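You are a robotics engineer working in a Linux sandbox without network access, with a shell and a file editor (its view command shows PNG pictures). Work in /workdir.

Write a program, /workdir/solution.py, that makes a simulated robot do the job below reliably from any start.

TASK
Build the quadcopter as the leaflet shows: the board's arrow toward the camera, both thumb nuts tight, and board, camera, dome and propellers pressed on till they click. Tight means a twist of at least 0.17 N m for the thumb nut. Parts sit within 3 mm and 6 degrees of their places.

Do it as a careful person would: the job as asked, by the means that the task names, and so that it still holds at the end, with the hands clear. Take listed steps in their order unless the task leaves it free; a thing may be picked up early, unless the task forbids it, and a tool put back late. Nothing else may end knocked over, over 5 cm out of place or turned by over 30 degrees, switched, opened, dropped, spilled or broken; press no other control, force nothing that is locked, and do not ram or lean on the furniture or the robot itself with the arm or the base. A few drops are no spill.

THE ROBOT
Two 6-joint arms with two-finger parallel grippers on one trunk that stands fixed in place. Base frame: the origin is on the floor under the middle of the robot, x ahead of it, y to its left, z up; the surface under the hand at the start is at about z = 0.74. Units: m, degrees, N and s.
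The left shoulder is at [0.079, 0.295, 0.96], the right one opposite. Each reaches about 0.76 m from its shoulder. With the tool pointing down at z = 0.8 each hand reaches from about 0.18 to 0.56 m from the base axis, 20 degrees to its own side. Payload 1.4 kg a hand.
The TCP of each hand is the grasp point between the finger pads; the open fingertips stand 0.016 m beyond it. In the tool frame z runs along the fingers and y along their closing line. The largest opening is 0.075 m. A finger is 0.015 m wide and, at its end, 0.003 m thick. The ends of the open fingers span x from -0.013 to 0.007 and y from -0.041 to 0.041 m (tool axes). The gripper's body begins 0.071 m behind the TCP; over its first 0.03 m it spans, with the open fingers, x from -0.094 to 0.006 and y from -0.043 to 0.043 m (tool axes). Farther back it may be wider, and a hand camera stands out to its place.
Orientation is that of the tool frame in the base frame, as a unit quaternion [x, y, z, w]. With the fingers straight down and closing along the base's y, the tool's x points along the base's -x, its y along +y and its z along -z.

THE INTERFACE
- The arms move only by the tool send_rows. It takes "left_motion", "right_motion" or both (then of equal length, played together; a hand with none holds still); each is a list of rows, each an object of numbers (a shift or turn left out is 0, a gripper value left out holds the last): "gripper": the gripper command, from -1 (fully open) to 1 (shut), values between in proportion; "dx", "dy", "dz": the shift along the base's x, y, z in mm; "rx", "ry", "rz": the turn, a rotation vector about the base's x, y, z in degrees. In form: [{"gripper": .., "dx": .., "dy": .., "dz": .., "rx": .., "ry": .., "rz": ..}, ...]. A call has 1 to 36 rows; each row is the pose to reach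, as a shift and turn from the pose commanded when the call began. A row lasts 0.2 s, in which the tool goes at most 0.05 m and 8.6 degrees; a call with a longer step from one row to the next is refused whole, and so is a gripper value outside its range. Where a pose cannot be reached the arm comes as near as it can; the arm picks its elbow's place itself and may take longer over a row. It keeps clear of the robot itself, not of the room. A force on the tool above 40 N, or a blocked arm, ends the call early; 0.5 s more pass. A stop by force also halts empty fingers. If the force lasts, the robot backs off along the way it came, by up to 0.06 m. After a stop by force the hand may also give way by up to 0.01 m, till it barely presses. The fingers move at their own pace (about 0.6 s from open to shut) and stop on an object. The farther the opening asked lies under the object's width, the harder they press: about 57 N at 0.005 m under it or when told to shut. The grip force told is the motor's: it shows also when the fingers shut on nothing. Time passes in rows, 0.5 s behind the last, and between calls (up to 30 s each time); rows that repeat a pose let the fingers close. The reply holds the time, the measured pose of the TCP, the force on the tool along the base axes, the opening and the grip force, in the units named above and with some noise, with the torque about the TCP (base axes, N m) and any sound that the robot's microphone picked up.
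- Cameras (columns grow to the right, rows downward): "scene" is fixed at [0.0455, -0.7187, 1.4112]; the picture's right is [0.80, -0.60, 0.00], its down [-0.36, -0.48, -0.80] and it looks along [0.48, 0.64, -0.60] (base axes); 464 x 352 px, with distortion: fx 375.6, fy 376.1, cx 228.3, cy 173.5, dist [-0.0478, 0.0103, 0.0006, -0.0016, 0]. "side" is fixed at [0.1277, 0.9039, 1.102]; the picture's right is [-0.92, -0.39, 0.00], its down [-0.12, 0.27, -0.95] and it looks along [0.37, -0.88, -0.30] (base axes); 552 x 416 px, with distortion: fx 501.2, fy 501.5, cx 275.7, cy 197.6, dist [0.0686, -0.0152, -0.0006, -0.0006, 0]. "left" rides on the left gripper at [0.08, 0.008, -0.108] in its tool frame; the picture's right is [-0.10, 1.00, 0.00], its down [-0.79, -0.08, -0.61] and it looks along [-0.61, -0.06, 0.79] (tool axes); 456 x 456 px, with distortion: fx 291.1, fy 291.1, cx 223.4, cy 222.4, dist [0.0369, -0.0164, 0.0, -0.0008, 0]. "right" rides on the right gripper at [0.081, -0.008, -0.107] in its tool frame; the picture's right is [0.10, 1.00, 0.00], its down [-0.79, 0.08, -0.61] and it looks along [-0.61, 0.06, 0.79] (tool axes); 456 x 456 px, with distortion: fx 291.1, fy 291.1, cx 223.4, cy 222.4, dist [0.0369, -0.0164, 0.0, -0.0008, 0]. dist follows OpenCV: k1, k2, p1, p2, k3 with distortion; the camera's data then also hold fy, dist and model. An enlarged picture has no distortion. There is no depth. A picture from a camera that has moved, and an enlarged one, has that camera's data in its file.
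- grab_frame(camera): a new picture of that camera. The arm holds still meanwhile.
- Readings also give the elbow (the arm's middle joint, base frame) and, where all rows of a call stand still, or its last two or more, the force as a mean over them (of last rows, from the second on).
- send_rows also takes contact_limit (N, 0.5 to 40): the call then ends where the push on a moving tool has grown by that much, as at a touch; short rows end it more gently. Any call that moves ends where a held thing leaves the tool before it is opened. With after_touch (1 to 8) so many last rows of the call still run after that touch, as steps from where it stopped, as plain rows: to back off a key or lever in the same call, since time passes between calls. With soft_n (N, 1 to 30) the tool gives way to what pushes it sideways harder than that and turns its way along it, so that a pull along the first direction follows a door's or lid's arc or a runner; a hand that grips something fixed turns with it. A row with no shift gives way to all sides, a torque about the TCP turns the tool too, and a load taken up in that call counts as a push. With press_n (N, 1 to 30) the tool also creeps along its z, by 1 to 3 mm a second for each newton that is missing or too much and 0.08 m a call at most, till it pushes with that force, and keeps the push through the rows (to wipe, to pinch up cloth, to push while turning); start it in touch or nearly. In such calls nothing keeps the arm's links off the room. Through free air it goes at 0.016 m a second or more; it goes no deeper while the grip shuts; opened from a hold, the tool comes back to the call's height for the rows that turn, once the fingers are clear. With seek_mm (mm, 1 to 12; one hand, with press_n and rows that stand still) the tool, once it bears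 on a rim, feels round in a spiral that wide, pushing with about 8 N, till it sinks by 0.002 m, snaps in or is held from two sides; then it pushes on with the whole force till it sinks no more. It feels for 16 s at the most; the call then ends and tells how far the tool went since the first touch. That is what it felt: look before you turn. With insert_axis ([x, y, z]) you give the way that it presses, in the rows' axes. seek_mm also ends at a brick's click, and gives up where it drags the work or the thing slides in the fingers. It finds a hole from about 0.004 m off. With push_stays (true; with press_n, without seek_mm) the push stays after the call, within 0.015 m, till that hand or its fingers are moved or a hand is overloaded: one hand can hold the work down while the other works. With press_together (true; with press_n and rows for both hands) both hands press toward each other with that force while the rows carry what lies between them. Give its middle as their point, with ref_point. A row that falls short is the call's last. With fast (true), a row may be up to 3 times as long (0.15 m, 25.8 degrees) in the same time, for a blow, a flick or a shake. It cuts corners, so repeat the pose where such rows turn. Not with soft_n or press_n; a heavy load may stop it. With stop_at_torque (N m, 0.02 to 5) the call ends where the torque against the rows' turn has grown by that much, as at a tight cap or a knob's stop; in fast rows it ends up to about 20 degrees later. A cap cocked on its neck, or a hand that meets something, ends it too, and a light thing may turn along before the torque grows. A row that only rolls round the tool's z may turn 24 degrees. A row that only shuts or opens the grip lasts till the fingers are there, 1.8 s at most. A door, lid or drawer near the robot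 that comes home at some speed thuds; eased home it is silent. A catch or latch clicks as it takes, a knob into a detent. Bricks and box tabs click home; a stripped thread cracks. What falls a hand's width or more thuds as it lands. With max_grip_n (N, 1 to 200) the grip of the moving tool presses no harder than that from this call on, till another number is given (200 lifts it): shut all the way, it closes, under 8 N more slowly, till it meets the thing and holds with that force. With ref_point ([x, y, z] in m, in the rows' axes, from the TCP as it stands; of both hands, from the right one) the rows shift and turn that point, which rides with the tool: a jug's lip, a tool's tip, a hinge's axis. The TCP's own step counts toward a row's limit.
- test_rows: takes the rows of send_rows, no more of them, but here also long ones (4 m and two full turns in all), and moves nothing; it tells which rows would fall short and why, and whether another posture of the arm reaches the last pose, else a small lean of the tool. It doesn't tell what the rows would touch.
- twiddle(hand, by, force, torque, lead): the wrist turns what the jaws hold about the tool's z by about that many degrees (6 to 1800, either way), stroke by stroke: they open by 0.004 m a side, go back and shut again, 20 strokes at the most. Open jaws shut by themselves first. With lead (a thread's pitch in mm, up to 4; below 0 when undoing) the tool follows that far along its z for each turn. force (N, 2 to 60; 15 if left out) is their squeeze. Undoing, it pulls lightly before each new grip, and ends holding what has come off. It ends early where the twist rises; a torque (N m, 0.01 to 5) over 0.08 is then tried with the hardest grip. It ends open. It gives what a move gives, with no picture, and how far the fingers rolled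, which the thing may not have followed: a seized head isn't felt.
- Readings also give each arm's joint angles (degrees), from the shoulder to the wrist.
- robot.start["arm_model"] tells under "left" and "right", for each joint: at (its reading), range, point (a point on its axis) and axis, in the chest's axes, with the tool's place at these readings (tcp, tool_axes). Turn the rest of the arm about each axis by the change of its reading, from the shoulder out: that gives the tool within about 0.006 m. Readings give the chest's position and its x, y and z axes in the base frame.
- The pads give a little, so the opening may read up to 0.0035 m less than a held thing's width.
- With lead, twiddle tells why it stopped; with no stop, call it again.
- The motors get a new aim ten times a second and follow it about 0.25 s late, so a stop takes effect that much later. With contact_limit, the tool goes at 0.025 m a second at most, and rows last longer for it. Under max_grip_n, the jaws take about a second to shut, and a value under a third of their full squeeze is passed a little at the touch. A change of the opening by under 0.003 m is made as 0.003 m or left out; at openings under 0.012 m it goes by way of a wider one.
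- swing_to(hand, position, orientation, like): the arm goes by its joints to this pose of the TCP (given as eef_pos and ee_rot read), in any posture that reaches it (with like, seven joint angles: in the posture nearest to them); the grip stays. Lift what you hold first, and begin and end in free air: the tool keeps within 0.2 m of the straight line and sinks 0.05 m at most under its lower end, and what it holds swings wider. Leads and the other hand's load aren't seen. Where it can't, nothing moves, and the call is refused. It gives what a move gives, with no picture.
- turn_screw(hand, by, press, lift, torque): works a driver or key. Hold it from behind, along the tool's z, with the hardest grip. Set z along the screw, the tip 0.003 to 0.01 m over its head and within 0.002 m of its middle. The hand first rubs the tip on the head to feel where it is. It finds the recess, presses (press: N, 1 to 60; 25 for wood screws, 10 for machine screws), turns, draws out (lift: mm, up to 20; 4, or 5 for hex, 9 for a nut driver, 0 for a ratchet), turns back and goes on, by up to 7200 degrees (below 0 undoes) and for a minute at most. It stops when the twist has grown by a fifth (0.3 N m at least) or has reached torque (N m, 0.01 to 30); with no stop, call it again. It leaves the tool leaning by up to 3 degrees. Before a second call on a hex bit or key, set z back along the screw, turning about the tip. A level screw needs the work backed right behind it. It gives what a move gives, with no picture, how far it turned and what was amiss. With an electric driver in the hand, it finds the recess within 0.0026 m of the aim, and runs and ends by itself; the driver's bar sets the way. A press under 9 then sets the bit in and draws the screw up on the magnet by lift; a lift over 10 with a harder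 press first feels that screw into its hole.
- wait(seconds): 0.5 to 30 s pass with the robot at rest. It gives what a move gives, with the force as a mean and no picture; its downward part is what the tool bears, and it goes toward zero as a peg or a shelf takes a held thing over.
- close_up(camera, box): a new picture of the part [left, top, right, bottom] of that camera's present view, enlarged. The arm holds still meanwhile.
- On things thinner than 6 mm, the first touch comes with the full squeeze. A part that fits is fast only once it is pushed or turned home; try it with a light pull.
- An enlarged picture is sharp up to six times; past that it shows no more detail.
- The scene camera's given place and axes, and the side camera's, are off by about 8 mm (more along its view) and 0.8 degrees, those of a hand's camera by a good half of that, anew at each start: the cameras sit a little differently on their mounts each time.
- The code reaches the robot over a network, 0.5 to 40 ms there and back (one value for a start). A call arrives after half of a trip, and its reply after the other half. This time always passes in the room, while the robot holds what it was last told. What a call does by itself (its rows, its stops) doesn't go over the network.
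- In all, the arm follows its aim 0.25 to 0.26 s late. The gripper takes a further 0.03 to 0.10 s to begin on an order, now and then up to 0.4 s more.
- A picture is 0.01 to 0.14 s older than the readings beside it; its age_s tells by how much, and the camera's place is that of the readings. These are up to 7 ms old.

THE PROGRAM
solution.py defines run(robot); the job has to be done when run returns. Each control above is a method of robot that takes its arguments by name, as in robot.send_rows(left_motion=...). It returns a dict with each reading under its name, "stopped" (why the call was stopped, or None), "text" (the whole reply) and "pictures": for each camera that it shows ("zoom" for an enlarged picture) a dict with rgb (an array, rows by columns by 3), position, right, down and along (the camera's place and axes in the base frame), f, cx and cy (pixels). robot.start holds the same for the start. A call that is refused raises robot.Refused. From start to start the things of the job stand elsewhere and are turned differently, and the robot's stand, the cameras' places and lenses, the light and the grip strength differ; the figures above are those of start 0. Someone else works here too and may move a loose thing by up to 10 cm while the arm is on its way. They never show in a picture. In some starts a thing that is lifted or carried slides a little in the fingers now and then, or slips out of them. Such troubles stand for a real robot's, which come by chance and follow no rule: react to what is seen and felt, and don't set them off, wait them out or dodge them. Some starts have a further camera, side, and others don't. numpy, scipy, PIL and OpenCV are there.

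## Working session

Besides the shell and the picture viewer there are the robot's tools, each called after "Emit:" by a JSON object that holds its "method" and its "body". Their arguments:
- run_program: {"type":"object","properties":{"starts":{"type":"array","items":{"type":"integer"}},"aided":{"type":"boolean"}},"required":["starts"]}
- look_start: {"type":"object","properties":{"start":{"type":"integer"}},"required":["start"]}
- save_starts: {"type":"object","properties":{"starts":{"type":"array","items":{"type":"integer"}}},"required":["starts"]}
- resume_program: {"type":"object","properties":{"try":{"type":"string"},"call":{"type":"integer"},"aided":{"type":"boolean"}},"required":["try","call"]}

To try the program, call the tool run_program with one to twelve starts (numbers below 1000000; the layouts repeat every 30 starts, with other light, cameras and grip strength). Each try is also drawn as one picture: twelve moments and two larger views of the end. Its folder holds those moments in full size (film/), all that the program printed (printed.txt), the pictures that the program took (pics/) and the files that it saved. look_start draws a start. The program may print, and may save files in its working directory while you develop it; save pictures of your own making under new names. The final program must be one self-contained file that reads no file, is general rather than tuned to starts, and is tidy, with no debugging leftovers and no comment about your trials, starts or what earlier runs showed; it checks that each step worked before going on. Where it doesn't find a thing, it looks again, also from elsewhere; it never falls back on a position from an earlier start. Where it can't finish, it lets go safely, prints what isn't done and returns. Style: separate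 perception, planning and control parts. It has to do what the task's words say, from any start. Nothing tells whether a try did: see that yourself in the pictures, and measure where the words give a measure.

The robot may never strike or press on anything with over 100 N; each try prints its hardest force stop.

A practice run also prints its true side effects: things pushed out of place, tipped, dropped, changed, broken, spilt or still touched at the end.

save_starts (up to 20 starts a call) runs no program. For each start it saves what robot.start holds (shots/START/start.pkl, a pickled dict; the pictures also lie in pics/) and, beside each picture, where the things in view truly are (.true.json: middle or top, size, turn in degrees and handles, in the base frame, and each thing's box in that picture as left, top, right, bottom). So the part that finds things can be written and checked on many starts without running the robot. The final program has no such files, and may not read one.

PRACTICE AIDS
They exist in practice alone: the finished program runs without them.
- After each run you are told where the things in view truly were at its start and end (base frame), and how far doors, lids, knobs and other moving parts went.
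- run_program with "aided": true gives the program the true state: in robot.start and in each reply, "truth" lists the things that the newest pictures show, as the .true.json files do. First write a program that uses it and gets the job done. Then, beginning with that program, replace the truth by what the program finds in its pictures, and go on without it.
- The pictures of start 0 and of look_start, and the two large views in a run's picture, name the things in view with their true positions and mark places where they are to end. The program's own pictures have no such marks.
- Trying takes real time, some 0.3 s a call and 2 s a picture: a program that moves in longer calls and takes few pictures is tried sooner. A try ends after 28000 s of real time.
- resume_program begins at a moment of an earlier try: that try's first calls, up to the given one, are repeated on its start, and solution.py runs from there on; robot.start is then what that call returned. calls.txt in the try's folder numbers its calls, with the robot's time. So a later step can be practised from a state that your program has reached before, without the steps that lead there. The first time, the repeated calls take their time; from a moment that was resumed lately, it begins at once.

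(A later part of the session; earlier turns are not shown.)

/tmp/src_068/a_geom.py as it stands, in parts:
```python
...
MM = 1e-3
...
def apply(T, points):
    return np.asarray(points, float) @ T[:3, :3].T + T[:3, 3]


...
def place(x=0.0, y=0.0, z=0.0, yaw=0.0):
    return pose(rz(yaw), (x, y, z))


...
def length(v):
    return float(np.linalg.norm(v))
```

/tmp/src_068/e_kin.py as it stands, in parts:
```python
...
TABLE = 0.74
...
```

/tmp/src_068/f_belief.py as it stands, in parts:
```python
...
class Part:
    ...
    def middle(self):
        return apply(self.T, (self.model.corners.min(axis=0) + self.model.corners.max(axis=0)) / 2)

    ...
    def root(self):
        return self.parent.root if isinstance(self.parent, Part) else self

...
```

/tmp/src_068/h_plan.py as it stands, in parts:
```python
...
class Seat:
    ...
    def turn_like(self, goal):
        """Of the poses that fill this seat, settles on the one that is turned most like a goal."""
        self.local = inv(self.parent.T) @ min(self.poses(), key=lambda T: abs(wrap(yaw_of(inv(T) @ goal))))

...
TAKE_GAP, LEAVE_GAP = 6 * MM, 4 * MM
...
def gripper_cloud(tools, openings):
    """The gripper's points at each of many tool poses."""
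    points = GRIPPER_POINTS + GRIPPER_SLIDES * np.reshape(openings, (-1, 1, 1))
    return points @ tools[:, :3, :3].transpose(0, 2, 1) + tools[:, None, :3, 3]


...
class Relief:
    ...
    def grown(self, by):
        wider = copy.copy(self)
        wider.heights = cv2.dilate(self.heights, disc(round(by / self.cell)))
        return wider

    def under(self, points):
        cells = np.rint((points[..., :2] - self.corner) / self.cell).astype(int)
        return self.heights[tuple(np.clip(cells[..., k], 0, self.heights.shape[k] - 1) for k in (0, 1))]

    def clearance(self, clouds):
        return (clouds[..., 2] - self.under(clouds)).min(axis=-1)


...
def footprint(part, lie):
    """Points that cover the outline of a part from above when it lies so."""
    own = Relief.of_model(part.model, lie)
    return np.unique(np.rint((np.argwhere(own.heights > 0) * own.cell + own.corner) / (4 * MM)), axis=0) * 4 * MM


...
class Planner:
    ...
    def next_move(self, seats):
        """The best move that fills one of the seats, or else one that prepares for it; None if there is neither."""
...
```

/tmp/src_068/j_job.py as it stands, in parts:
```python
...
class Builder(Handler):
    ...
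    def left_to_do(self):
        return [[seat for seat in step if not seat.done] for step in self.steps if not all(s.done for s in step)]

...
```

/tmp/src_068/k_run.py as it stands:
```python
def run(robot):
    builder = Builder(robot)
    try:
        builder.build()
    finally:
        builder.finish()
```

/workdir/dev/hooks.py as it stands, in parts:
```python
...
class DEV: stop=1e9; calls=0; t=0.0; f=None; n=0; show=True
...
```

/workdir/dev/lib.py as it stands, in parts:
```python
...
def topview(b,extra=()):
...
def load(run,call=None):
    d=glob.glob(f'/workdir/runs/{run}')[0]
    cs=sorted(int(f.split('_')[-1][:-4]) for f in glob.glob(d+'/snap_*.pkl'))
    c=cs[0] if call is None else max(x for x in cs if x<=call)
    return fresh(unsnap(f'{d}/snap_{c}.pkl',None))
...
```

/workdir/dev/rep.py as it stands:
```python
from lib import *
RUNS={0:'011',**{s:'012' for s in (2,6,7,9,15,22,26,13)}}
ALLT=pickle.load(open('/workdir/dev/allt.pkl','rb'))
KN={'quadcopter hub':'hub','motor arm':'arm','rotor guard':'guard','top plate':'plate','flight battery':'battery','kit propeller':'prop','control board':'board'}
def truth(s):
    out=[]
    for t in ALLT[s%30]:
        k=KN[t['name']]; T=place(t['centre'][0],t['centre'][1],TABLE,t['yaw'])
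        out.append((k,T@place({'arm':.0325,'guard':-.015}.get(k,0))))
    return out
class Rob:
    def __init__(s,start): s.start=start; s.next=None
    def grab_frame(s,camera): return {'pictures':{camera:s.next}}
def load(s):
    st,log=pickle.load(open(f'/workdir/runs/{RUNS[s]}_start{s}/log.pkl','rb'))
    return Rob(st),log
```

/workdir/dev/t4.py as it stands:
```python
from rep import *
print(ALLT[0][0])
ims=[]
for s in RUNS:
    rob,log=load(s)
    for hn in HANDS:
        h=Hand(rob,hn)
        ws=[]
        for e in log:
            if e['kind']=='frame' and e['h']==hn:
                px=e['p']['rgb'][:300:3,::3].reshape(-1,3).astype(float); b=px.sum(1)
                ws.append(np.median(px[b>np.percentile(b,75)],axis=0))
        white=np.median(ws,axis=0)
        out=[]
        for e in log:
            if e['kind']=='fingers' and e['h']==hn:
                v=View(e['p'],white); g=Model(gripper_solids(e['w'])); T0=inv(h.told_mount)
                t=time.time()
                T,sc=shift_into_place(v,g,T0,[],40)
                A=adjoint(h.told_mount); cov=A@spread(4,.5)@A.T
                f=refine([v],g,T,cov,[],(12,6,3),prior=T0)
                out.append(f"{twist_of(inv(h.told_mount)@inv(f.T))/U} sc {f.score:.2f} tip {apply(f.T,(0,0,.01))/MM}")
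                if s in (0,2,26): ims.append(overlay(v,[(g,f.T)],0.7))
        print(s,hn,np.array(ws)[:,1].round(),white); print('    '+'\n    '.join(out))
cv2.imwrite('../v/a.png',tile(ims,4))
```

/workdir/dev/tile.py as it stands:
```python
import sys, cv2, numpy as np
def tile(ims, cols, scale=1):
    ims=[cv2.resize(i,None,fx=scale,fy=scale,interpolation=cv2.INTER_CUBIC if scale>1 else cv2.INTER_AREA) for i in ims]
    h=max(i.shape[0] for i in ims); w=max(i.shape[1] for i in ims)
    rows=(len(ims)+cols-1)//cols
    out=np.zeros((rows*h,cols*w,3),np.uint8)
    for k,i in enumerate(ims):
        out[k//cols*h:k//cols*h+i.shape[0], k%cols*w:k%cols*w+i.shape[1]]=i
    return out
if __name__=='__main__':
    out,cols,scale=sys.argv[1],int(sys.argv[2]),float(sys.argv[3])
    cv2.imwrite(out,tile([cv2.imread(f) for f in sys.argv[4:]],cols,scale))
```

```bash
cd /workdir; sed -n 330,617p src/h_plan.py; cat dev/drops.py dev/stress.sh
```

```text
    def room(self, without, under_way=False, more=()):
        """The room among all parts but one, and more bodies."""
        parts = [p for p in self.scene.parts if p.root.state == 'loose' and not (p is without or p.rides_on(without))]
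        bodies = [(p.model, p.T) for p in parts] + list(more)
        return Room(bodies, self.unknown, under_way or without.state == 'held')

    def cut_off(self):
        """The loose parts that would be out of the hands' reach behind the finished quadcopter, the nearest first."""
        room, parts = Room([(FINISHED, self.site)], self.unknown), []
        for part in sorted(self.scene.those('loose'), key=lambda part: part.T[0, 3]):
            if part.T[0, 3] > self.site[0, 3] + 0.1 and part.kind != 'hub':
                if min(costs.min() for costs in self._takes(room, part)[1].values()) > 15:
                    parts.append(part)
        return parts

    def _takes(self, room, part, lie=None):
        """The grips that a part may be held with, to be seated or else to be left in a lie, and each hand's costs."""
        if part.state == 'held':
            grips = Grips.of_held(part) if lie is None else Grips.of_held(part).slanted(lie)
            return grips, {part.parent: grips.costs}
        grips = self.grips[part.kind]
        if part.askew and lie is not None:
            grips = Grips.of_askew(part, room).slanted(lie)
        return grips, {hand: grips.costs + room.costs(hand, part.T @ grips.picks, grips.widths + 2 * TAKE_GAP)
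                       + self._shunned(hand, part, grips.picks) for hand in self.scene.hands}

    def _shunned(self, hand, part, tools):
        """The cost of tool poses on a part for being like those with which a hand has failed there."""
        return sum(1.5 * (np.sum(tools[..., :3, :3] * failure.tool[:3, :3], axis=(-2, -1)) > 2.97)
                   for failure in self.failures if failure.part is part and failure.hand is hand)

    def direct(self, part, goals, steepest, watched=None):
        """The best move of a part to any of some poses, with the tool tilted by no more than steepest; or None.

        A part that is to be watched on the way should lie neither beyond the hand's camera nor behind the fingers.
        """
        room, best = self.room(part), None
        grips, hands = self._takes(room, part)
        for hand, takes in hands.items():
            usable = np.nonzero(np.isfinite(takes) & (steepness(grips.tools) <= steepest))[0]
            usable = usable[np.argsort(takes[usable])[:60]]
            for goal in goals if len(usable) else ():
                tools = goal @ grips.tools[usable]
                costs = takes[usable] + room.costs(hand, tools, grips.widths[usable] + 2 * LEAVE_GAP)
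                if watched:
                    ahead = np.sum((watched.T[:3, 3] - tools[:, :3, 3]) * tools[:, :3, 0], axis=1)
                    costs += np.maximum(np.where(ahead > 0, 150, 30) * (np.abs(ahead) - 0.07), 0)
                k = usable[np.argmin(costs)]
                if costs.min() < (best.cost if best else np.inf):
                    best = Move(costs.min(), hand, part, grips.tools[k], grips.widths[k], goal)
        return best

    def can_take(self, move):
        """Whether the hand of a move can still come down on its part."""
        room, opening = self.room(move.part, under_way=True), move.width + 2 * TAKE_GAP - 2 * MM
        return np.isfinite(room.costs(move.hand, (move.part.T @ move.tool)[None], opening)[0])

    def can_leave(self, move, goal):
        """Suits a move to how its part now lies in the fingers, and tells whether there is room at the goal."""
        room = self.room(move.part)
        held = self._takes(room, move.part, None if move.seat else goal)[0]
        costs = held.costs + room.costs(move.hand, goal @ held.tools, held.widths + 2 * LEAVE_GAP - 2 * MM)
        if not np.isfinite(costs).any():
            return False
        move.tool = held.tools[np.argmin(costs)]
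        return not self.blockers(move.part, goal)

    def blockers(self, part, goal):
        """The loose parts that lie where a part is to go."""
        needed = Relief.of_table([(part.model, goal)]).grown(4 * MM)
        return [other for other in self.in_zone(needed) if other is not part]

    def under_holder(self, move):
        """The loose parts that are in the way of the other hand when it holds the hub down for a move."""
        holder = next(hand for hand in self.scene.hands if hand is not move.hand)
        cloud = gripper_cloud((self.scene.hub.T @ holding_down(holder))[None], 0)
        return [part for part in self.scene.those('loose') if part.kind not in ('hub', 'camera')
                and Relief.of_table([(part.model, part.T)]).grown(10 * MM).clearance(cloud)[0] < 6 * MM]

    def centring(self, arm):
        """The best grip that shuts on a mounted arm's motor from both sides of the arm; or None."""
        grips, room = self.grips['arm'], self.room(arm)
        grips = grips.only((np.abs(grips.tools[:, 1, 1]) > 0.99) & (grips.widths > 0.025))
        moves = [Move(cost, hand, arm, tool, width, arm.T) for hand in self.scene.hands for cost, tool, width
                 in zip(grips.costs + room.costs(hand, arm.T @ grips.tools, grips.widths + 2 * TAKE_GAP),
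                        grips.tools, grips.widths) if np.isfinite(cost)]
        return min(moves, key=lambda move: move.cost, default=None)

    def pushing(self, part):
        """The best way to set the shut fingertips on top of a part; or None."""
        top = (0, 0, part.model.corners[:, 2].max())
        tools = np.array([aimed(top, heading) @ place(-PINCH[0], 0, -16 * MM) for heading in ANY])
        room = self.room(part)
        moves = [Move(cost, hand, part, tool, 0, part.T) for hand in self.scene.hands
                 for cost, tool in zip(room.costs(hand, part.T @ tools, 0), tools) if np.isfinite(cost)]
        return min(moves, key=lambda move: move.cost, default=None)

    def onward(self, hand, seats):
        """Where to go with a part that is still held after a setback: on to its place if it can, else aside."""
        part, hub, move = hand.held, self.scene.hub, None
        hand.balks += 1
        if hand.balks < 3:
            move = (self.direct(hub, [self.site], 50) if part is hub else
                    self._seating([(seat, part) for seat in seats if str(seat) == str(part) and not seat.part], 26))
        return move or self.aside(part)

    def clear(self, parts, lane=None):
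        """A move that sets one of some parts aside, and not into a lane; or None."""
        return next(filter(None, (self.aside(part, lane=lane) for part in parts)), None)

    def rake(self, part):
        """The best stroke of the shut fingertips that draws a part to where it can be gripped; or None."""
        room, grips, moves = self.room(part), self.grips[part.kind], []
        anyhow = {hand: grips.costs for hand in self.scene.hands}
        for hand in self.scene.hands:
            toward, best = unit((hand.linkage.foot - part.middle) * (1, 1, 0)), {}
            found = [hook for hook in hooks(part, toward) if hand.gauge.margin(hook[0]) > 0]
            costs = room.costs(hand, np.array([tool for tool, _, _ in found]), 0) if found else []
            for (tool, spot, own_cost), cost in zip(found, costs):
                key = tuple(np.rint(spot[:2] / 0.01))
                cost += own_cost + self._shunned(hand, part, inv(part.T) @ tool)
                if cost < best.get(key, (np.inf,))[0]:
                    best[key] = cost, tool, spot
            for cost, tool, spot in best.values():
                for count, T in zip(range(1, 10), slide(part, spot, 0.01 * toward)):
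                    stroke, corners = (0.01 * count + 0.007) * toward, apply(T, part.model.corners)
                    if (room.margins[1].under(corners).max() > TABLE or abs(yaw_of(inv(part.T) @ T)) > 40
                            or np.isinf(room.costs(hand, pose(None, stroke) @ tool, 0)[0])):
                        break
                    taking = self._cheapest(room, T @ grips.tools, grips.widths + 2 * TAKE_GAP, anyhow)[0]
                    moves.append(Move(cost + 0.1 * count + taking, hand, part, inv(part.T) @ tool, 0, T, stroke))
        return min((move for move in moves if np.isfinite(move.cost)), key=lambda move: move.cost, default=None)

    def uncover(self, part):
        """A move toward getting at a part that can't be gripped: it clears the way to it, or rakes it nearer."""
        offset = min((hand.linkage.foot - part.middle for hand in self.scene.hands), key=length)
        extent = (-110, 130, -110, 110) if part.fallen else (-50, 190, -65, 65)
        lane = Relief.of_table([(Model([box(*extent, 0, 90, 'grey')]),
                                 place(*part.middle[:2], TABLE, math.degrees(math.atan2(offset[1], offset[0]))))])
        others = sorted((other for other in self.in_zone(lane) if other is not part),
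                        key=lambda other: length(other.middle - part.middle))
        tools = raised(part.T @ self.grips[part.kind].tools, 0.07)
        if part.fallen:
            return self.clear(others, lane)
        if max(hand.gauge.margin(tools).max() for hand in self.scene.hands) > 3:
            return self.clear(others, lane) or self.rake(part)
        return self.rake(part) or self.clear(others, lane)

    def site_move(self):
        """The next move toward having the hub on its site."""
        hub = self.scene.hub
        return (self.clear(self.in_zone(self.zone(self.site, 95))) or self.direct(hub, [self.site], 24)
                or self.direct(hub, [self.site], 48) or self.clear(self.in_zone(self.zone(self.site)))
                or self.aside(hub, [self.site], 48) or self.uncover(hub))

    def next_move(self, seats):
        """The best move that fills one of the seats, or else one that prepares for it; None if there is neither."""
        hub, site = self.scene.hub, self.site if self.site is not None else self.choose_site()
        move = self.clear([part for part in self.scene.parts if part.askew and part is not hub])
        if move:
            return move
        off_site = length(hub.T[:2, 3] - site[:2, 3]) > 0.015 or abs(wrap(yaw_of(inv(site) @ hub.T))) > 8
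        if not self.scene.those('mounted', 'arm') and (off_site or self.overhang(hub.T, 6) > self.overhang(site, 12)):
            return self.site_move()
        self.site = hub.T
        pairs = [(seat, part) for seat in seats for part in self.scene.those('loose', seat.kind, seat.colour)
                 if not self.blockers(part, seat.T)]
        in_the_way = self.in_zone(self.zone(self.scene.hub.T))
        if seats[0].kind not in ('camera', 'board'):
            far = self.cut_off()
            move = (self.clear([part for part in in_the_way if part.kind != seats[0].kind] + far)
                    or next(filter(None, map(self.uncover, far)), None))
            if move:
                return move
        for steepest in (16, 24):
            move = self._seating(pairs, steepest)
            if move:
                return move.part.kind == 'camera' and self.clear(self.under_holder(move)) or move
            for part in in_the_way + [part for _, part in pairs]:
                goals = [T for seat, same in pairs if same is part for T in seat.poses()[:4]]
                move = self.aside(part, goals, steepest)
                if move:
                    return move
        return next(filter(None, map(self.uncover, dict.fromkeys([part for _, part in pairs] + in_the_way))), None)

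    def _seating(self, pairs, steepest):
        """The best move of a part straight into a seat, among some pairs of a seat and a part; or None."""
        moves = []
        for seat, part in pairs:
            move = None if self.blockers(part, seat.T) else self.direct(part, seat.poses(), steepest, seat.parent)
            if move:
                move.seat = seat
                moves.append(move)
        return min(moves, key=lambda move: move.cost, default=None)

    def zone(self, site, radius=None):
        """A relief of the room that the quadcopter needs at a site; with a radius, of that for the hub alone."""
        solids = [prism(circle(0, 0, radius or 105), 0, 90, 'grey')]
        if radius is None:
            solids += [prism(circle(REACH, 0, 72), 0, 90, 'grey').turned(yaw) for yaw in ARM_COLOURS]
        return Relief.of_table([(Model(solids), site)])

    def in_zone(self, zone):
        return [part for part in self.scene.those('loose') if part.kind != 'hub'
                and zone.under(apply(part.T, part.model.corners)).max() > TABLE]

    def overhang(self, site, radius):
        """The share of some circles (mm) round the motors that is not over the bare table with the hub at a site."""
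        rims = [(x * MM, y * MM, 0) for motor in circle(0, 0, REACH, 4, 45) for x, y in circle(*motor, radius, 12)]
        return np.mean(self.unknown.under(apply(site, rims)) > TABLE)

    def choose_site(self):
        """A place for the hub, near the robot with its mast away from it, for which little must be cleared.

        The arms rest on the pods under their motors, so these have to stand on the table.
        """
        def cost(site):
            return (len(self.in_zone(self.zone(site))) + len(self.in_zone(self.zone(site, 95))) + 20 * abs(site[1, 3])
                    + (site[0, 3] / 0.355) ** 10 + 300 * self.overhang(site, 14) + 10 * self.overhang(site, 25))

        self.site = min((place(x, y, TABLE, -90) for x in np.arange(0.355, 0.43, 0.01)
                         for y in (-0.04, -0.02, 0, 0.02, 0.04)), key=cost)
        return self.site

    def aside(self, part, goals=(), steepest=0, lane=None):
        """The best move of a part to a free place off the site, from which it can then go on to one of the goals.

        A fallen part is stood up there if that can be done, and else laid on a side from which it can be done next.
        """
        room, grips, hands = self.room(part), self.grips[part.kind], self.scene.hands
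        onward = {hand: grips.costs for hand in hands}
        if len(goals) and not part.fallen:
            costs = np.where(steepness(grips.tools) <= steepest, grips.costs, np.inf)
            onward = {hand: costs + np.min([room.costs(hand, goal @ grips.tools, grips.widths + 2 * LEAVE_GAP)
                                            for goal in goals], axis=0) for hand in hands}
        move = self._lay(room, part, part.lies[0], lane, grips, onward)
        for lie in part.lies[1:-1] if part.fallen or part.state == 'held' else ():
            if move is None:
                grips = Grips.of_loose(part, fallen_holds(part.kind), lie).slanted(part.lies[0])
                move = self._lay(room, part, lie, lane, grips, {hand: grips.costs for hand in hands})
        return move

    def _places(self, room, part, lie, lane):
        """The poses in which a part may lie free of other things, the best first, and their costs."""
        taken = (room.relief.heights > TABLE) | (self.zone(self.site).heights > TABLE)
        taken |= cv2.resize(self.unknown.heights, taken.shape[::-1], interpolation=cv2.INTER_NEAREST) > TABLE
        if lane is not None:
            taken |= lane.heights > TABLE
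        space = copy.copy(room.relief)
        space.heights = cv2.distanceTransform((~taken).astype(np.uint8), cv2.DIST_L2, 3) * space.cell
        yaws = range(0, 360, 30 if part.period or part.fallen or part.state == 'held' else 360)
        points = itertools.product(np.arange(0.23, 0.6, 0.02), np.arange(-0.54, 0.55, 0.02))
        spots = np.reshape([place(x, y, TABLE, yaw) for x, y in points if space.under(np.array([x, y])) > 0.02
                            for yaw in yaws], (-1, 4, 4))
        covered = footprint(part, lie) @ spots[:, :2, :2].transpose(0, 2, 1) + spots[:, None, :2, 3]
        gaps = space.under(covered).min(axis=1)
        costs = 60 * np.maximum(0.035 - gaps, 0) + 2 * np.linalg.norm(spots[:, :2, 3] - part.T[:2, 3], axis=1)
        for failure in self.failures:
            costs += 4 * (np.linalg.norm(spots[:, :2, 3] - failure.goal[:2, 3], axis=1) < 0.03)
        order = np.array([k for k in np.argsort(costs) if gaps[k] > 0.008], int)
        return spots[order] @ lie, costs[order]

    def _lay(self, room, part, lie, lane, grips, onward):
        """The best move of a part to a free place, given the grips for taking it again and their later costs."""
        later = room if part.kind == 'hub' else self.room(part, more=[(FINISHED, self.site)])
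        (held, takes), (spots, crowding) = self._takes(room, part, lie), self._places(room, part, lie, lane)
        reached, best = np.zeros(len(spots), bool), None
        for hand, costs in takes.items():
            for k in [k for k in np.argsort(costs)[:24] if np.isfinite(costs[k])]:
                reached |= hand.gauge.margin(spots @ held.tools[k]) > 5
        for index in np.nonzero(reached)[0][:400] if len(grips.picks) else ():
            cost, hand, k = self._cheapest(room, spots[index] @ held.tools, held.widths + 2 * LEAVE_GAP, takes)
            cost += crowding[index]
            if cost < (best.cost if best else np.inf):
                cost += self._cheapest(later, spots[index] @ grips.picks, grips.widths + 2 * TAKE_GAP, onward)[0]
                if cost < (best.cost if best else np.inf):
                    best = Move(cost, hand, part, held.picks[k], held.widths[k], spots[index])
        return best

    @staticmethod
    def _cheapest(room, tools, openings, other_costs):
        """The least cost of some tool poses, given what each costs elsewhere, with its hand and its index."""
        options = []
        for hand, before in other_costs.items():
            ks = np.argsort(np.where(hand.gauge.margin(tools) > 0, before, np.inf))[:8]
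            total = before[ks] + room.costs(hand, tools[ks], openings[ks])
            options.append((total.min(), hand, ks[np.argmin(total)]))
        return min(options, key=lambda option: option[0])
DROP=dict(p=0.0,rng=None,row=None,n=0,last=-99,kinds=None)
_follow=Hand.follow
def _dropping(self,poses,step=0.045,opening=None,free=True,**options):
    import inspect
    names=[f.function for f in inspect.stack(0)[1:5]]
    lift=names[:3]==['line','go','take']; carry=names[:2]==['travel','bring']
    if self.held is not None and (lift or carry) and len(poses)>=3 and DROP['p']:
        if DROP['rng'] is None: DROP['rng']=np.random.default_rng(int(abs(self.linkage.foot[0]*1e7+self.T[0,3]*1e5))%100000)
        rng=DROP['rng']; w=(DROP['kinds'] or {}).get(self.held.kind,1.0)
        if rng.random()<DROP['p']*w*(0.6 if lift else 1) and DEV.calls-DROP['last']>25:
            k=len(poses)-1 if lift else int(rng.integers(max(2,len(poses)//2),len(poses)))
            a=rng.uniform(0,6.28); axis=np.array([np.cos(a),np.sin(a),0])*rng.uniform(0,7)*DEG
            tail=[poses[min(k+j,len(poses)-1)] for j in range(3)]
            tail=[pose(turn(axis*(j+1))@T[:3,:3],T[:3,3]) for j,T in enumerate(tail)]
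            if min(self.gauge.margin(T) for T in tail)<0: tail=[poses[min(k+j,len(poses)-1)] for j in range(3)]
            rows=list(self._rows([self.linkage.frames(self.gauge.joints(T)+self.bias)[0] for T in list(poses[:k])+tail],step))
            out=[]
            for j,T in enumerate(rows[:36]):
                v=np.r_[(T[:3,3]-self.command[:3,3])/MM,turn_of(T[:3,:3]@self.command[:3,:3].T)/DEG]
                out.append(dict(zip(('dx','dy','dz','rx','ry','rz'),v.round(3).tolist())))
                if j>=len(rows[:36])-2: out[-1]['gripper']=float(np.clip(1-2*(self.opening+.016)/WIDE,-1,1))
            self._note(self.robot.send_rows(**{self.name+'_motion':out})); self.command=rows[:36][-1]
            self._send([self.command],0); self.in_step=False
            DROP['n']+=1; DROP['last']=DEV.calls
            log('DROPPED',self.held,'lift' if lift else f'carry {k}/{len(poses)}',self.T[:3,3]*100)
            return False
    return _follow(self,poses,step,opening,free,**options)
Hand.follow=_dropping
#!/bin/bash
# stress.sh P [kinds dict] : dev build that drops parts on purpose
cat > /tmp/xs.py <<PY
def run(robot):
    global MOST_SETBACKS
    MOST_SETBACKS=${3:-40}
    DROP['p']=$1; DROP['kinds']=${2:-None}
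    b=Builder(Spy(robot)); streak=[0]; adv=b.advance
    def advance():
        n=sum(map(len,b.left_to_do()))
        streak[:]=[streak[0]+1 if streak[-1]==n else 0,n]
        if streak[0]>22: log('GIVE UP'); raise Enough
        Builder.advance(b)
    Builder.step=Builder.advance
    try:
        with contextlib.suppress(Enough): watched(b)
    finally: b.finish()
def watched(b):
    adv=Builder.advance; state=[0,-1,0]
    def advance(self):
        n=sum(map(len,self.left_to_do()))
        state[:]=[state[0]+1 if state[1:]==[n,DROP['n']] else 0,n,DROP['n']]
        if state[0]>14: log('GIVE UP'); raise Enough
        adv(self)
    Builder.advance=advance
    b.build()
PY
python3 - <<'PY'
s=open('/tmp/xs.py').read(); i=s.index("    b=Builder(Spy(robot)); streak"); j=s.index("    try:\n        with")
open('/tmp/xs.py','w').write(s[:i]+"    b=Builder(Spy(robot))\n"+s[j:])
PY
/workdir/dev/mk.sh dev/hooks.py dev/xl.py dev/drops.py /tmp/xs.py
```

```bash
cd /workdir; ls dev | tr '\n' ' '; echo; cat /tmp/t4.py; grep -l "next_move" dev/*.py
```

```text
allt.pkl askew.py ba.pkl ba.py base.py camsz.py dev_end.py drops.py ed.py end62.py ends.py ex1.py ex2.py ex3.py far.py final.py fing.py fp.json fr.py full.sh hooks.py kinerr.py kinerr2.py lay.py lay2.py lg.sh lib.py lose.sh mk.sh mounts.pkl nuts.py ov.py ov2.py par.json pm.py rect.py rep.py res.sh scene5.py setp.py sheet.py showlog.py simall.sh simplan.py slips.py snap_s0.pkl snap_s13.pkl snap_s15.pkl snap_s2.pkl snap_s22.pkl snap_s26.pkl snap_s6.pkl snap_s7.pkl snap_s9.pkl stress.sh sum.sh swiv.py t1.py t2.py t3.py t4.py t5.py t6.py t7.py t8.py t9.py taps.py tile.py tries.pkl x1.py x2.py x_drop.py x_survey.py xl.py 
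exec(open('/workdir/dev/askew.py').read().split("CASES=")[0])
DEV.f=open('/dev/null','w')
def plan(b,p):
    pl=b.planner; pl.failures=[]; t=time.time(); room=pl.room(p)
    g=Grips.of_loose(p,fallen_holds(p.kind),p.T,5*MM,p.up); s=Grips.of_askew(p,room)
    m=pl.aside(p)
    print(p,round(tilt_of(p.T)),'grips',len(g.picks),len(s.picks),[int(np.isfinite(room.costs(h,p.T@s.picks,s.widths+2*TAKE_GAP)).sum()) for h in b.hands],f'{time.time()-t:.1f}s',
      m and (m.hand.name,round(m.cost,1),'steep',steepness((p.T@m.tool)[None]),'w',m.width,'goal tilt',round(tilt_of(m.goal))))
import builtins
for run,call,name,n,at in [("064_start230",129,'red camera',1,(.36,-.06)),('064_start237',639,'black plate',1,(.39,-.04)),('064_start238',1467,'teal battery',2,(.35,0)),('064_start243',380,'green board',2,(.36,.02)),('064_start232',565,'red camera',1,(.37,.02))]:
    keep={}; ld=load
    def load(r,c): keep['b']=ld(r,c); return keep['b']
    bench(run,call,name,n,np.array(at)); load=ld; b=keep['b']
    p=[q for q in b.scene.parts if str(q)==name][0]
    if p.state=='loose': plan(b,p)
b=fresh(unsnap('/tmp/snap_263.pkl',None))
for p in b.scene.parts:
    if p.askew: plan(b,p)
dev/simplan.py
```

```bash
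cd /workdir; cat dev/simplan.py; cat dev/simall.sh; ls -d runs/062_* runs/053_* runs/051_* | tr '\n' ' '; nproc
```

```text
exec(open('/workdir/dev/lib.py').read())
def nudge(b,p,rng):
    P=b.planner; rel=P.room(p).relief.grown(.004)
    for _ in range(30):
        a=rng.uniform(0,6.28); T=pose(None,np.array([np.cos(a),np.sin(a),0])*rng.uniform(.04,.1))@p.T; f=apply(T,np.c_[footprint(p,p.lies[0]),np.zeros(len(footprint(p,p.lies[0])))])
        if rel.under(f).max()<TABLE and P.unknown.under(f).max()<TABLE and min(length((h.linkage.foot-T[:3,3])[:2]) for h in b.hands)<max(.62,min(length((h.linkage.foot-p.T[:3,3])[:2]) for h in b.hands)): p.local=T; return True
def simulate(run,call=None,pics=None,quiet=False,seed=None):
    rng=np.random.default_rng(seed); done=set()
    b=load(run,call)
    if run.startswith('041') and call is None: remap(b,'/workdir/runs/'+run)
    P=b.planner; sc=b.scene; out=[]; n=0; t0=time.time()
    for p in sc.those('unseen'): p.state='loose'; p.local=place(.33,-.48,TABLE,0)
    while b.left_to_do() and n<90:
        seats=b.left_to_do()[0]; n+=1
        placed=next((s for s in seats if s.part),None)
        if placed:
            if placed.kind=='nut':
                hand=b.hands[0] if placed.T[1,3]>sc.hub.T[1,3] else b.hands[1]
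                if P.steadying(b.other(hand),placed.part.T[:3,3]) is None: out.append('NOHOLD')
                if not [h for h in range(180,-181,-5) if hand.gauge.margin(on_nut(placed.part,h))>4]: out.append('NOHEAD')
            placed.done=True; continue
        m=P.next_move(seats)
        if m is None:
            out.append(f'STUCK {seats[0]}'); 
            if pics is not None: pics.append(topview(b))
            break
        if seed is not None and id(m.part) not in done and rng.random()<.25:
            done.add(id(m.part))
            if nudge(b,m.part,rng): out.append('~'+m.part.kind); continue
        p=m.part; tilt=180-tilt_of(m.tool)
        if m.stroke is not None:
            out.append(f'RAKE {p.kind} c{m.cost:.0f} t{tilt:.0f} L{length(m.stroke)*1e3:.0f} turn{yaw_of(inv(p.T)@m.goal):.0f}')
            if pics is not None: pics.append(topview(b,[(p.model,m.goal),(gripper_model(0),p.T@m.tool)]))
        elif not m.seat: out.append(f'{p.kind}>{tilt:.0f}')
        elif m.cost>7: out.append(f'{p.kind}!{m.cost:.0f}')
        if m.seat:
            s=m.seat; s.turn_like(m.goal); s.part=p; s.done=p.kind!='nut'; p.state='mounted'; p.parent=s.parent; p.local=s.local
        else: p.local=m.goal
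    print(run,n,(P.site[:2,3]*1000).round(),f'{time.time()-t0:.0f}s',' '.join(out),flush=True); return b
if __name__=='__main__':
    pics=[]
    for r in sys.argv[2:]: simulate(r,pics=pics,seed=(int(os.environ['SEED'])*1000+int(r.split('start')[1])) if 'SEED' in os.environ else None)
    for i,p in enumerate(pics): cv2.imwrite(f'/tmp/sp_{sys.argv[1]}_{i}.png',p)
#!/bin/bash
# simall.sh : planner dry run on one snapshot of each of the 30 layouts
cd /workdir; export OMP_NUM_THREADS=1 OPENBLAS_NUM_THREADS=1; rm -f /tmp/sp_[ab]_*
A="044_start150 044_start151 044_start152 045_start153 044_start154 044_start155 046_start186 044_start157 045_start158 045_start159 044_start160 045_start161 045_start162 045_start163"
B="046_start164 046_start165 046_start166 045_start167 046_start168 046_start169 046_start170 046_start171 045_start172 046_start233 046_start174 046_start175 044_start176 046_start177"
python3 dev/simplan.py a $A > /tmp/a.txt 2>&1 &
python3 dev/simplan.py b $B > /tmp/b.txt 2>&1; wait
cat /tmp/a.txt /tmp/b.txt | sed -E 's/RAKE (\w+) c([0-9]+) t[0-9]+ L([0-9]+) turn-?[0-9]+/R:\1\/\3/g; s/_start/:/' | cut -c1-${W:-230}
runs/051_start202 runs/051_start206 runs/051_start207 runs/051_start208 runs/051_start209 runs/051_start210 runs/051_start211 runs/051_start212 runs/051_start213 runs/051_start214 runs/051_start215 runs/051_start216 runs/053_start229 runs/053_start230 runs/053_start231 runs/053_start232 runs/053_start234 runs/053_start235 runs/053_start236 runs/053_start237 runs/053_start238 runs/053_start239 runs/053_start247 runs/053_start256 runs/062_start240 runs/062_start241 runs/062_start242 runs/062_start243 runs/062_start244 runs/062_start245 runs/062_start246 runs/062_start248 runs/062_start249 runs/062_start250 runs/062_start251 runs/062_start252 2
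```

```bash
cd /workdir; cat > dev/touch.py <<'EOF'
"""planner dry run: a moved part lands upright, touching another part. usage: touch.py SEED RUN..."""
exec(open('/workdir/dev/lib.py').read())
DEV.f=open('/dev/null','w')
def touch(b,p,rng):
    P=b.planner; rel=P.room(p).relief.grown(.001); fp=footprint(p,p.lies[0]); fp=np.c_[fp,np.zeros(len(fp))]
    others=[q for q in b.scene.parts if q is not p and q.root.state=='loose']
    for _ in range(60):
        q=others[rng.integers(len(others))]; a=rng.uniform(0,6.28); yaw=rng.uniform(0,360)
        for d in np.arange(.01,.14,.001):
            T=place(*(q.middle[:2]+d*np.array([np.cos(a),np.sin(a)])),TABLE,yaw); f=apply(T,fp)
            if rel.under(f).max()<TABLE: break
        else: continue
        if P.unknown.under(f).max()<TABLE and min(length((h.linkage.foot-T[:3,3])[:2]) for h in b.hands)<.55: p.local=T; return q
def simulate(run,seed,pics):
    rng=np.random.default_rng(seed); b=load(run); P=b.planner; sc=b.scene; out=[]; n=0; t0=time.time(); last=-9
    while b.left_to_do() and n<110:
        seats=b.left_to_do()[0]; n+=1
        if all(s.part for s in seats):
            for s in seats: s.done=True
            continue
        m=P.next_move([s for s in seats if not s.part])
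        if m is None:
            out.append(f'STUCK {seats[0]}'); pics.append(topview(b)); break
        p=m.part
        if p.kind!='hub' and n-last>4 and rng.random()<.22:
            q=touch(b,p,rng); last=n
            if q: out.append(f'[{p.kind}|{q.kind}]'); continue
        room=P.room(p); cl=gripper_cloud((p.T@m.tool)[None],(m.width+2*TAKE_GAP)*(m.stroke is None))
        side=max([k for k in (0,2,4,6,8) if room.relief.grown(k*MM).clearance(cl)[0]>.5*MM],default=-1)
        if m.stroke is not None: out.append(f'R:{p.kind}')
        if side<4: out.append(f'tight{side}:{p.kind}')
        if m.seat:
            s=m.seat; s.turn_like(m.goal); s.part=p; s.done=p.kind!='nut'; p.state='mounted'; p.parent=s.parent; p.local=s.local
        else: p.local=m.goal
    print(run[-3:],n,f'{time.time()-t0:.0f}s',' '.join(out),flush=True)
pics=[]
for r in sys.argv[2:]: simulate(r,int(sys.argv[1])*1000+int(r[-3:]),pics)
for i,p in enumerate(pics): cv2.imwrite(f'/tmp/tp_{sys.argv[2][-3:]}_{i}.png',p)
EOF
cat > dev/touch.sh <<'EOF'
#!/bin/bash
cd /workdir; export OMP_NUM_THREADS=1 OPENBLAS_NUM_THREADS=1; rm -f /tmp/tp_*
python3 dev/touch.py $1 $(cd runs; ls -d 062_*) > /tmp/a.txt 2>&1 &
python3 dev/touch.py $1 $(cd runs; ls -d 053_*) > /tmp/b.txt 2>&1; wait
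cat /tmp/a.txt /tmp/b.txt | cut -c1-${W:-230}
EOF
chmod +x dev/touch.sh; time dev/touch.sh 1
```

```text
240 31 11s [prop|arm] [arm|guard] [guard|board]
241 31 8s [camera|nut] tight2:camera [nut|plate] [plate|prop] [guard|guard] [dome|guard] tight2:dome
242 33 14s [camera|prop] [camera|arm] R:battery [arm|nut] [guard|arm] [battery|nut]
243 33 17s [board|prop] [guard|guard] [guard|guard]
244 31 7s [arm|battery] [guard|hub]
245 29 6s [arm|prop] [nut|prop] [guard|guard] [prop|prop]
246 36 18s [arm|battery] R:guard [arm|battery] [arm|battery] [battery|plate]
248 36 17s [plate|arm] [battery|arm] [plate|hub] [prop|board]
249 34 12s [battery|arm] [arm|arm] [plate|prop] [guard|hub]
250 31 8s [board|prop] [arm|prop] [battery|guard]
251 31 10s [arm|prop] [guard|hub]
252 36 16s [plate|guard] [camera|guard] [nut|board] [guard|arm] [prop|guard] [dome|prop] STUCK white dome
229 31 12s [plate|arm] [guard|arm] [prop|nut]
230 30 13s [board|prop] [nut|arm] R:battery [nut|guard] [guard|guard] [prop|guard]
231 34 9s [camera|prop] [board|dome] tight2:dome [nut|guard] [guard|prop] [prop|arm]
232 35 13s [nut|guard] [guard|battery] [prop|prop] [dome|prop]
234 35 17s [plate|arm] R:guard [guard|board] [prop|battery]
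235 34 13s [plate|arm] [arm|guard] [nut|plate] [guard|prop] [prop|arm] tight2:prop
236 33 15s [battery|prop] R:guard [arm|prop] [nut|nut] [guard|nut] [battery|arm] STUCK teal battery
237 35 15s [guard|prop] [arm|hub] [plate|guard] [guard|dome] [prop|guard]
238 30 9s [battery|arm] [plate|guard] [prop|camera] [dome|camera]
239 32 14s [plate|hub] [nut|hub] [guard|prop] [battery|board] STUCK teal battery
247 35 19s [battery|nut] R:dome R:prop [arm|nut] [guard|plate] [prop|arm]
256 34 17s [camera|arm] [arm|arm] [nut|prop] [prop|board] tight2:prop [dome|prop] STUCK white dome
real	2m48.395s
user	5m8.323s
sys	0m3.126s
```

```bash
cd /workdir; python3 - <<'EOF'
import cv2,glob,numpy as np
ims=[cv2.imread(f) for f in sorted(glob.glob('/tmp/tp_*.png'))]; print([i.shape for i in ims])
while len(ims)%2: ims.append(0*ims[0])
im=np.vstack([np.hstack(ims[k:k+2]) for k in range(0,len(ims),2)]); s=1400/im.shape[1]
cv2.imwrite('v/a.png',cv2.resize(im,None,fx=s,fy=s,interpolation=cv2.INTER_AREA))
EOF
grep -n "def topview" -A16 dev/lib.py
```

```text
[(684, 1260, 3), (684, 1260, 3), (684, 1260, 3), (684, 1260, 3)]
17:def topview(b,extra=()):
18-    sc=b.scene; s=900; im=np.full((int(.76*s),int(1.4*s),3),60,np.uint8)
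19-    px=lambda p:np.c_[(.7-p[...,1])*s,(.86-p[...,0])*s].round().astype(np.int32)
20-    if b.planner is not None:
21-        for q in px(GRID[b.planner.unknown.heights<TABLE]): cv2.rectangle(im,tuple(q-2),tuple(q+2),(170,170,170),-1)
22-    items=[(p.model,p.T) for p in sc.parts if p.state!='unseen']+list(extra); hs=[]
23-    for m,T in items:
24-        for h,f in zip(m.hulls(apply(T,m.corners)),m.features): hs.append((h[:,2].max(),px(h),np.clip(np.linalg.solve(TO_FEATURE,f)[::-1]*235,0,255)))
25-    for z,q,c in sorted(hs,key=lambda x:x[0]): cv2.fillConvexPoly(im,cv2.convexHull(q),tuple(map(float,c)))
26-    return im
27-exec(open('/workdir/dev/xl.py').read())
28-def load(run,call=None):
29-    d=glob.glob(f'/workdir/runs/{run}')[0]
30-    cs=sorted(int(f.split('_')[-1][:-4]) for f in glob.glob(d+'/snap_*.pkl'))
31-    c=cs[0] if call is None else max(x for x in cs if x<=call)
32-    return fresh(unsnap(f'{d}/snap_{c}.pkl',None))
33-def picmap(run):
```

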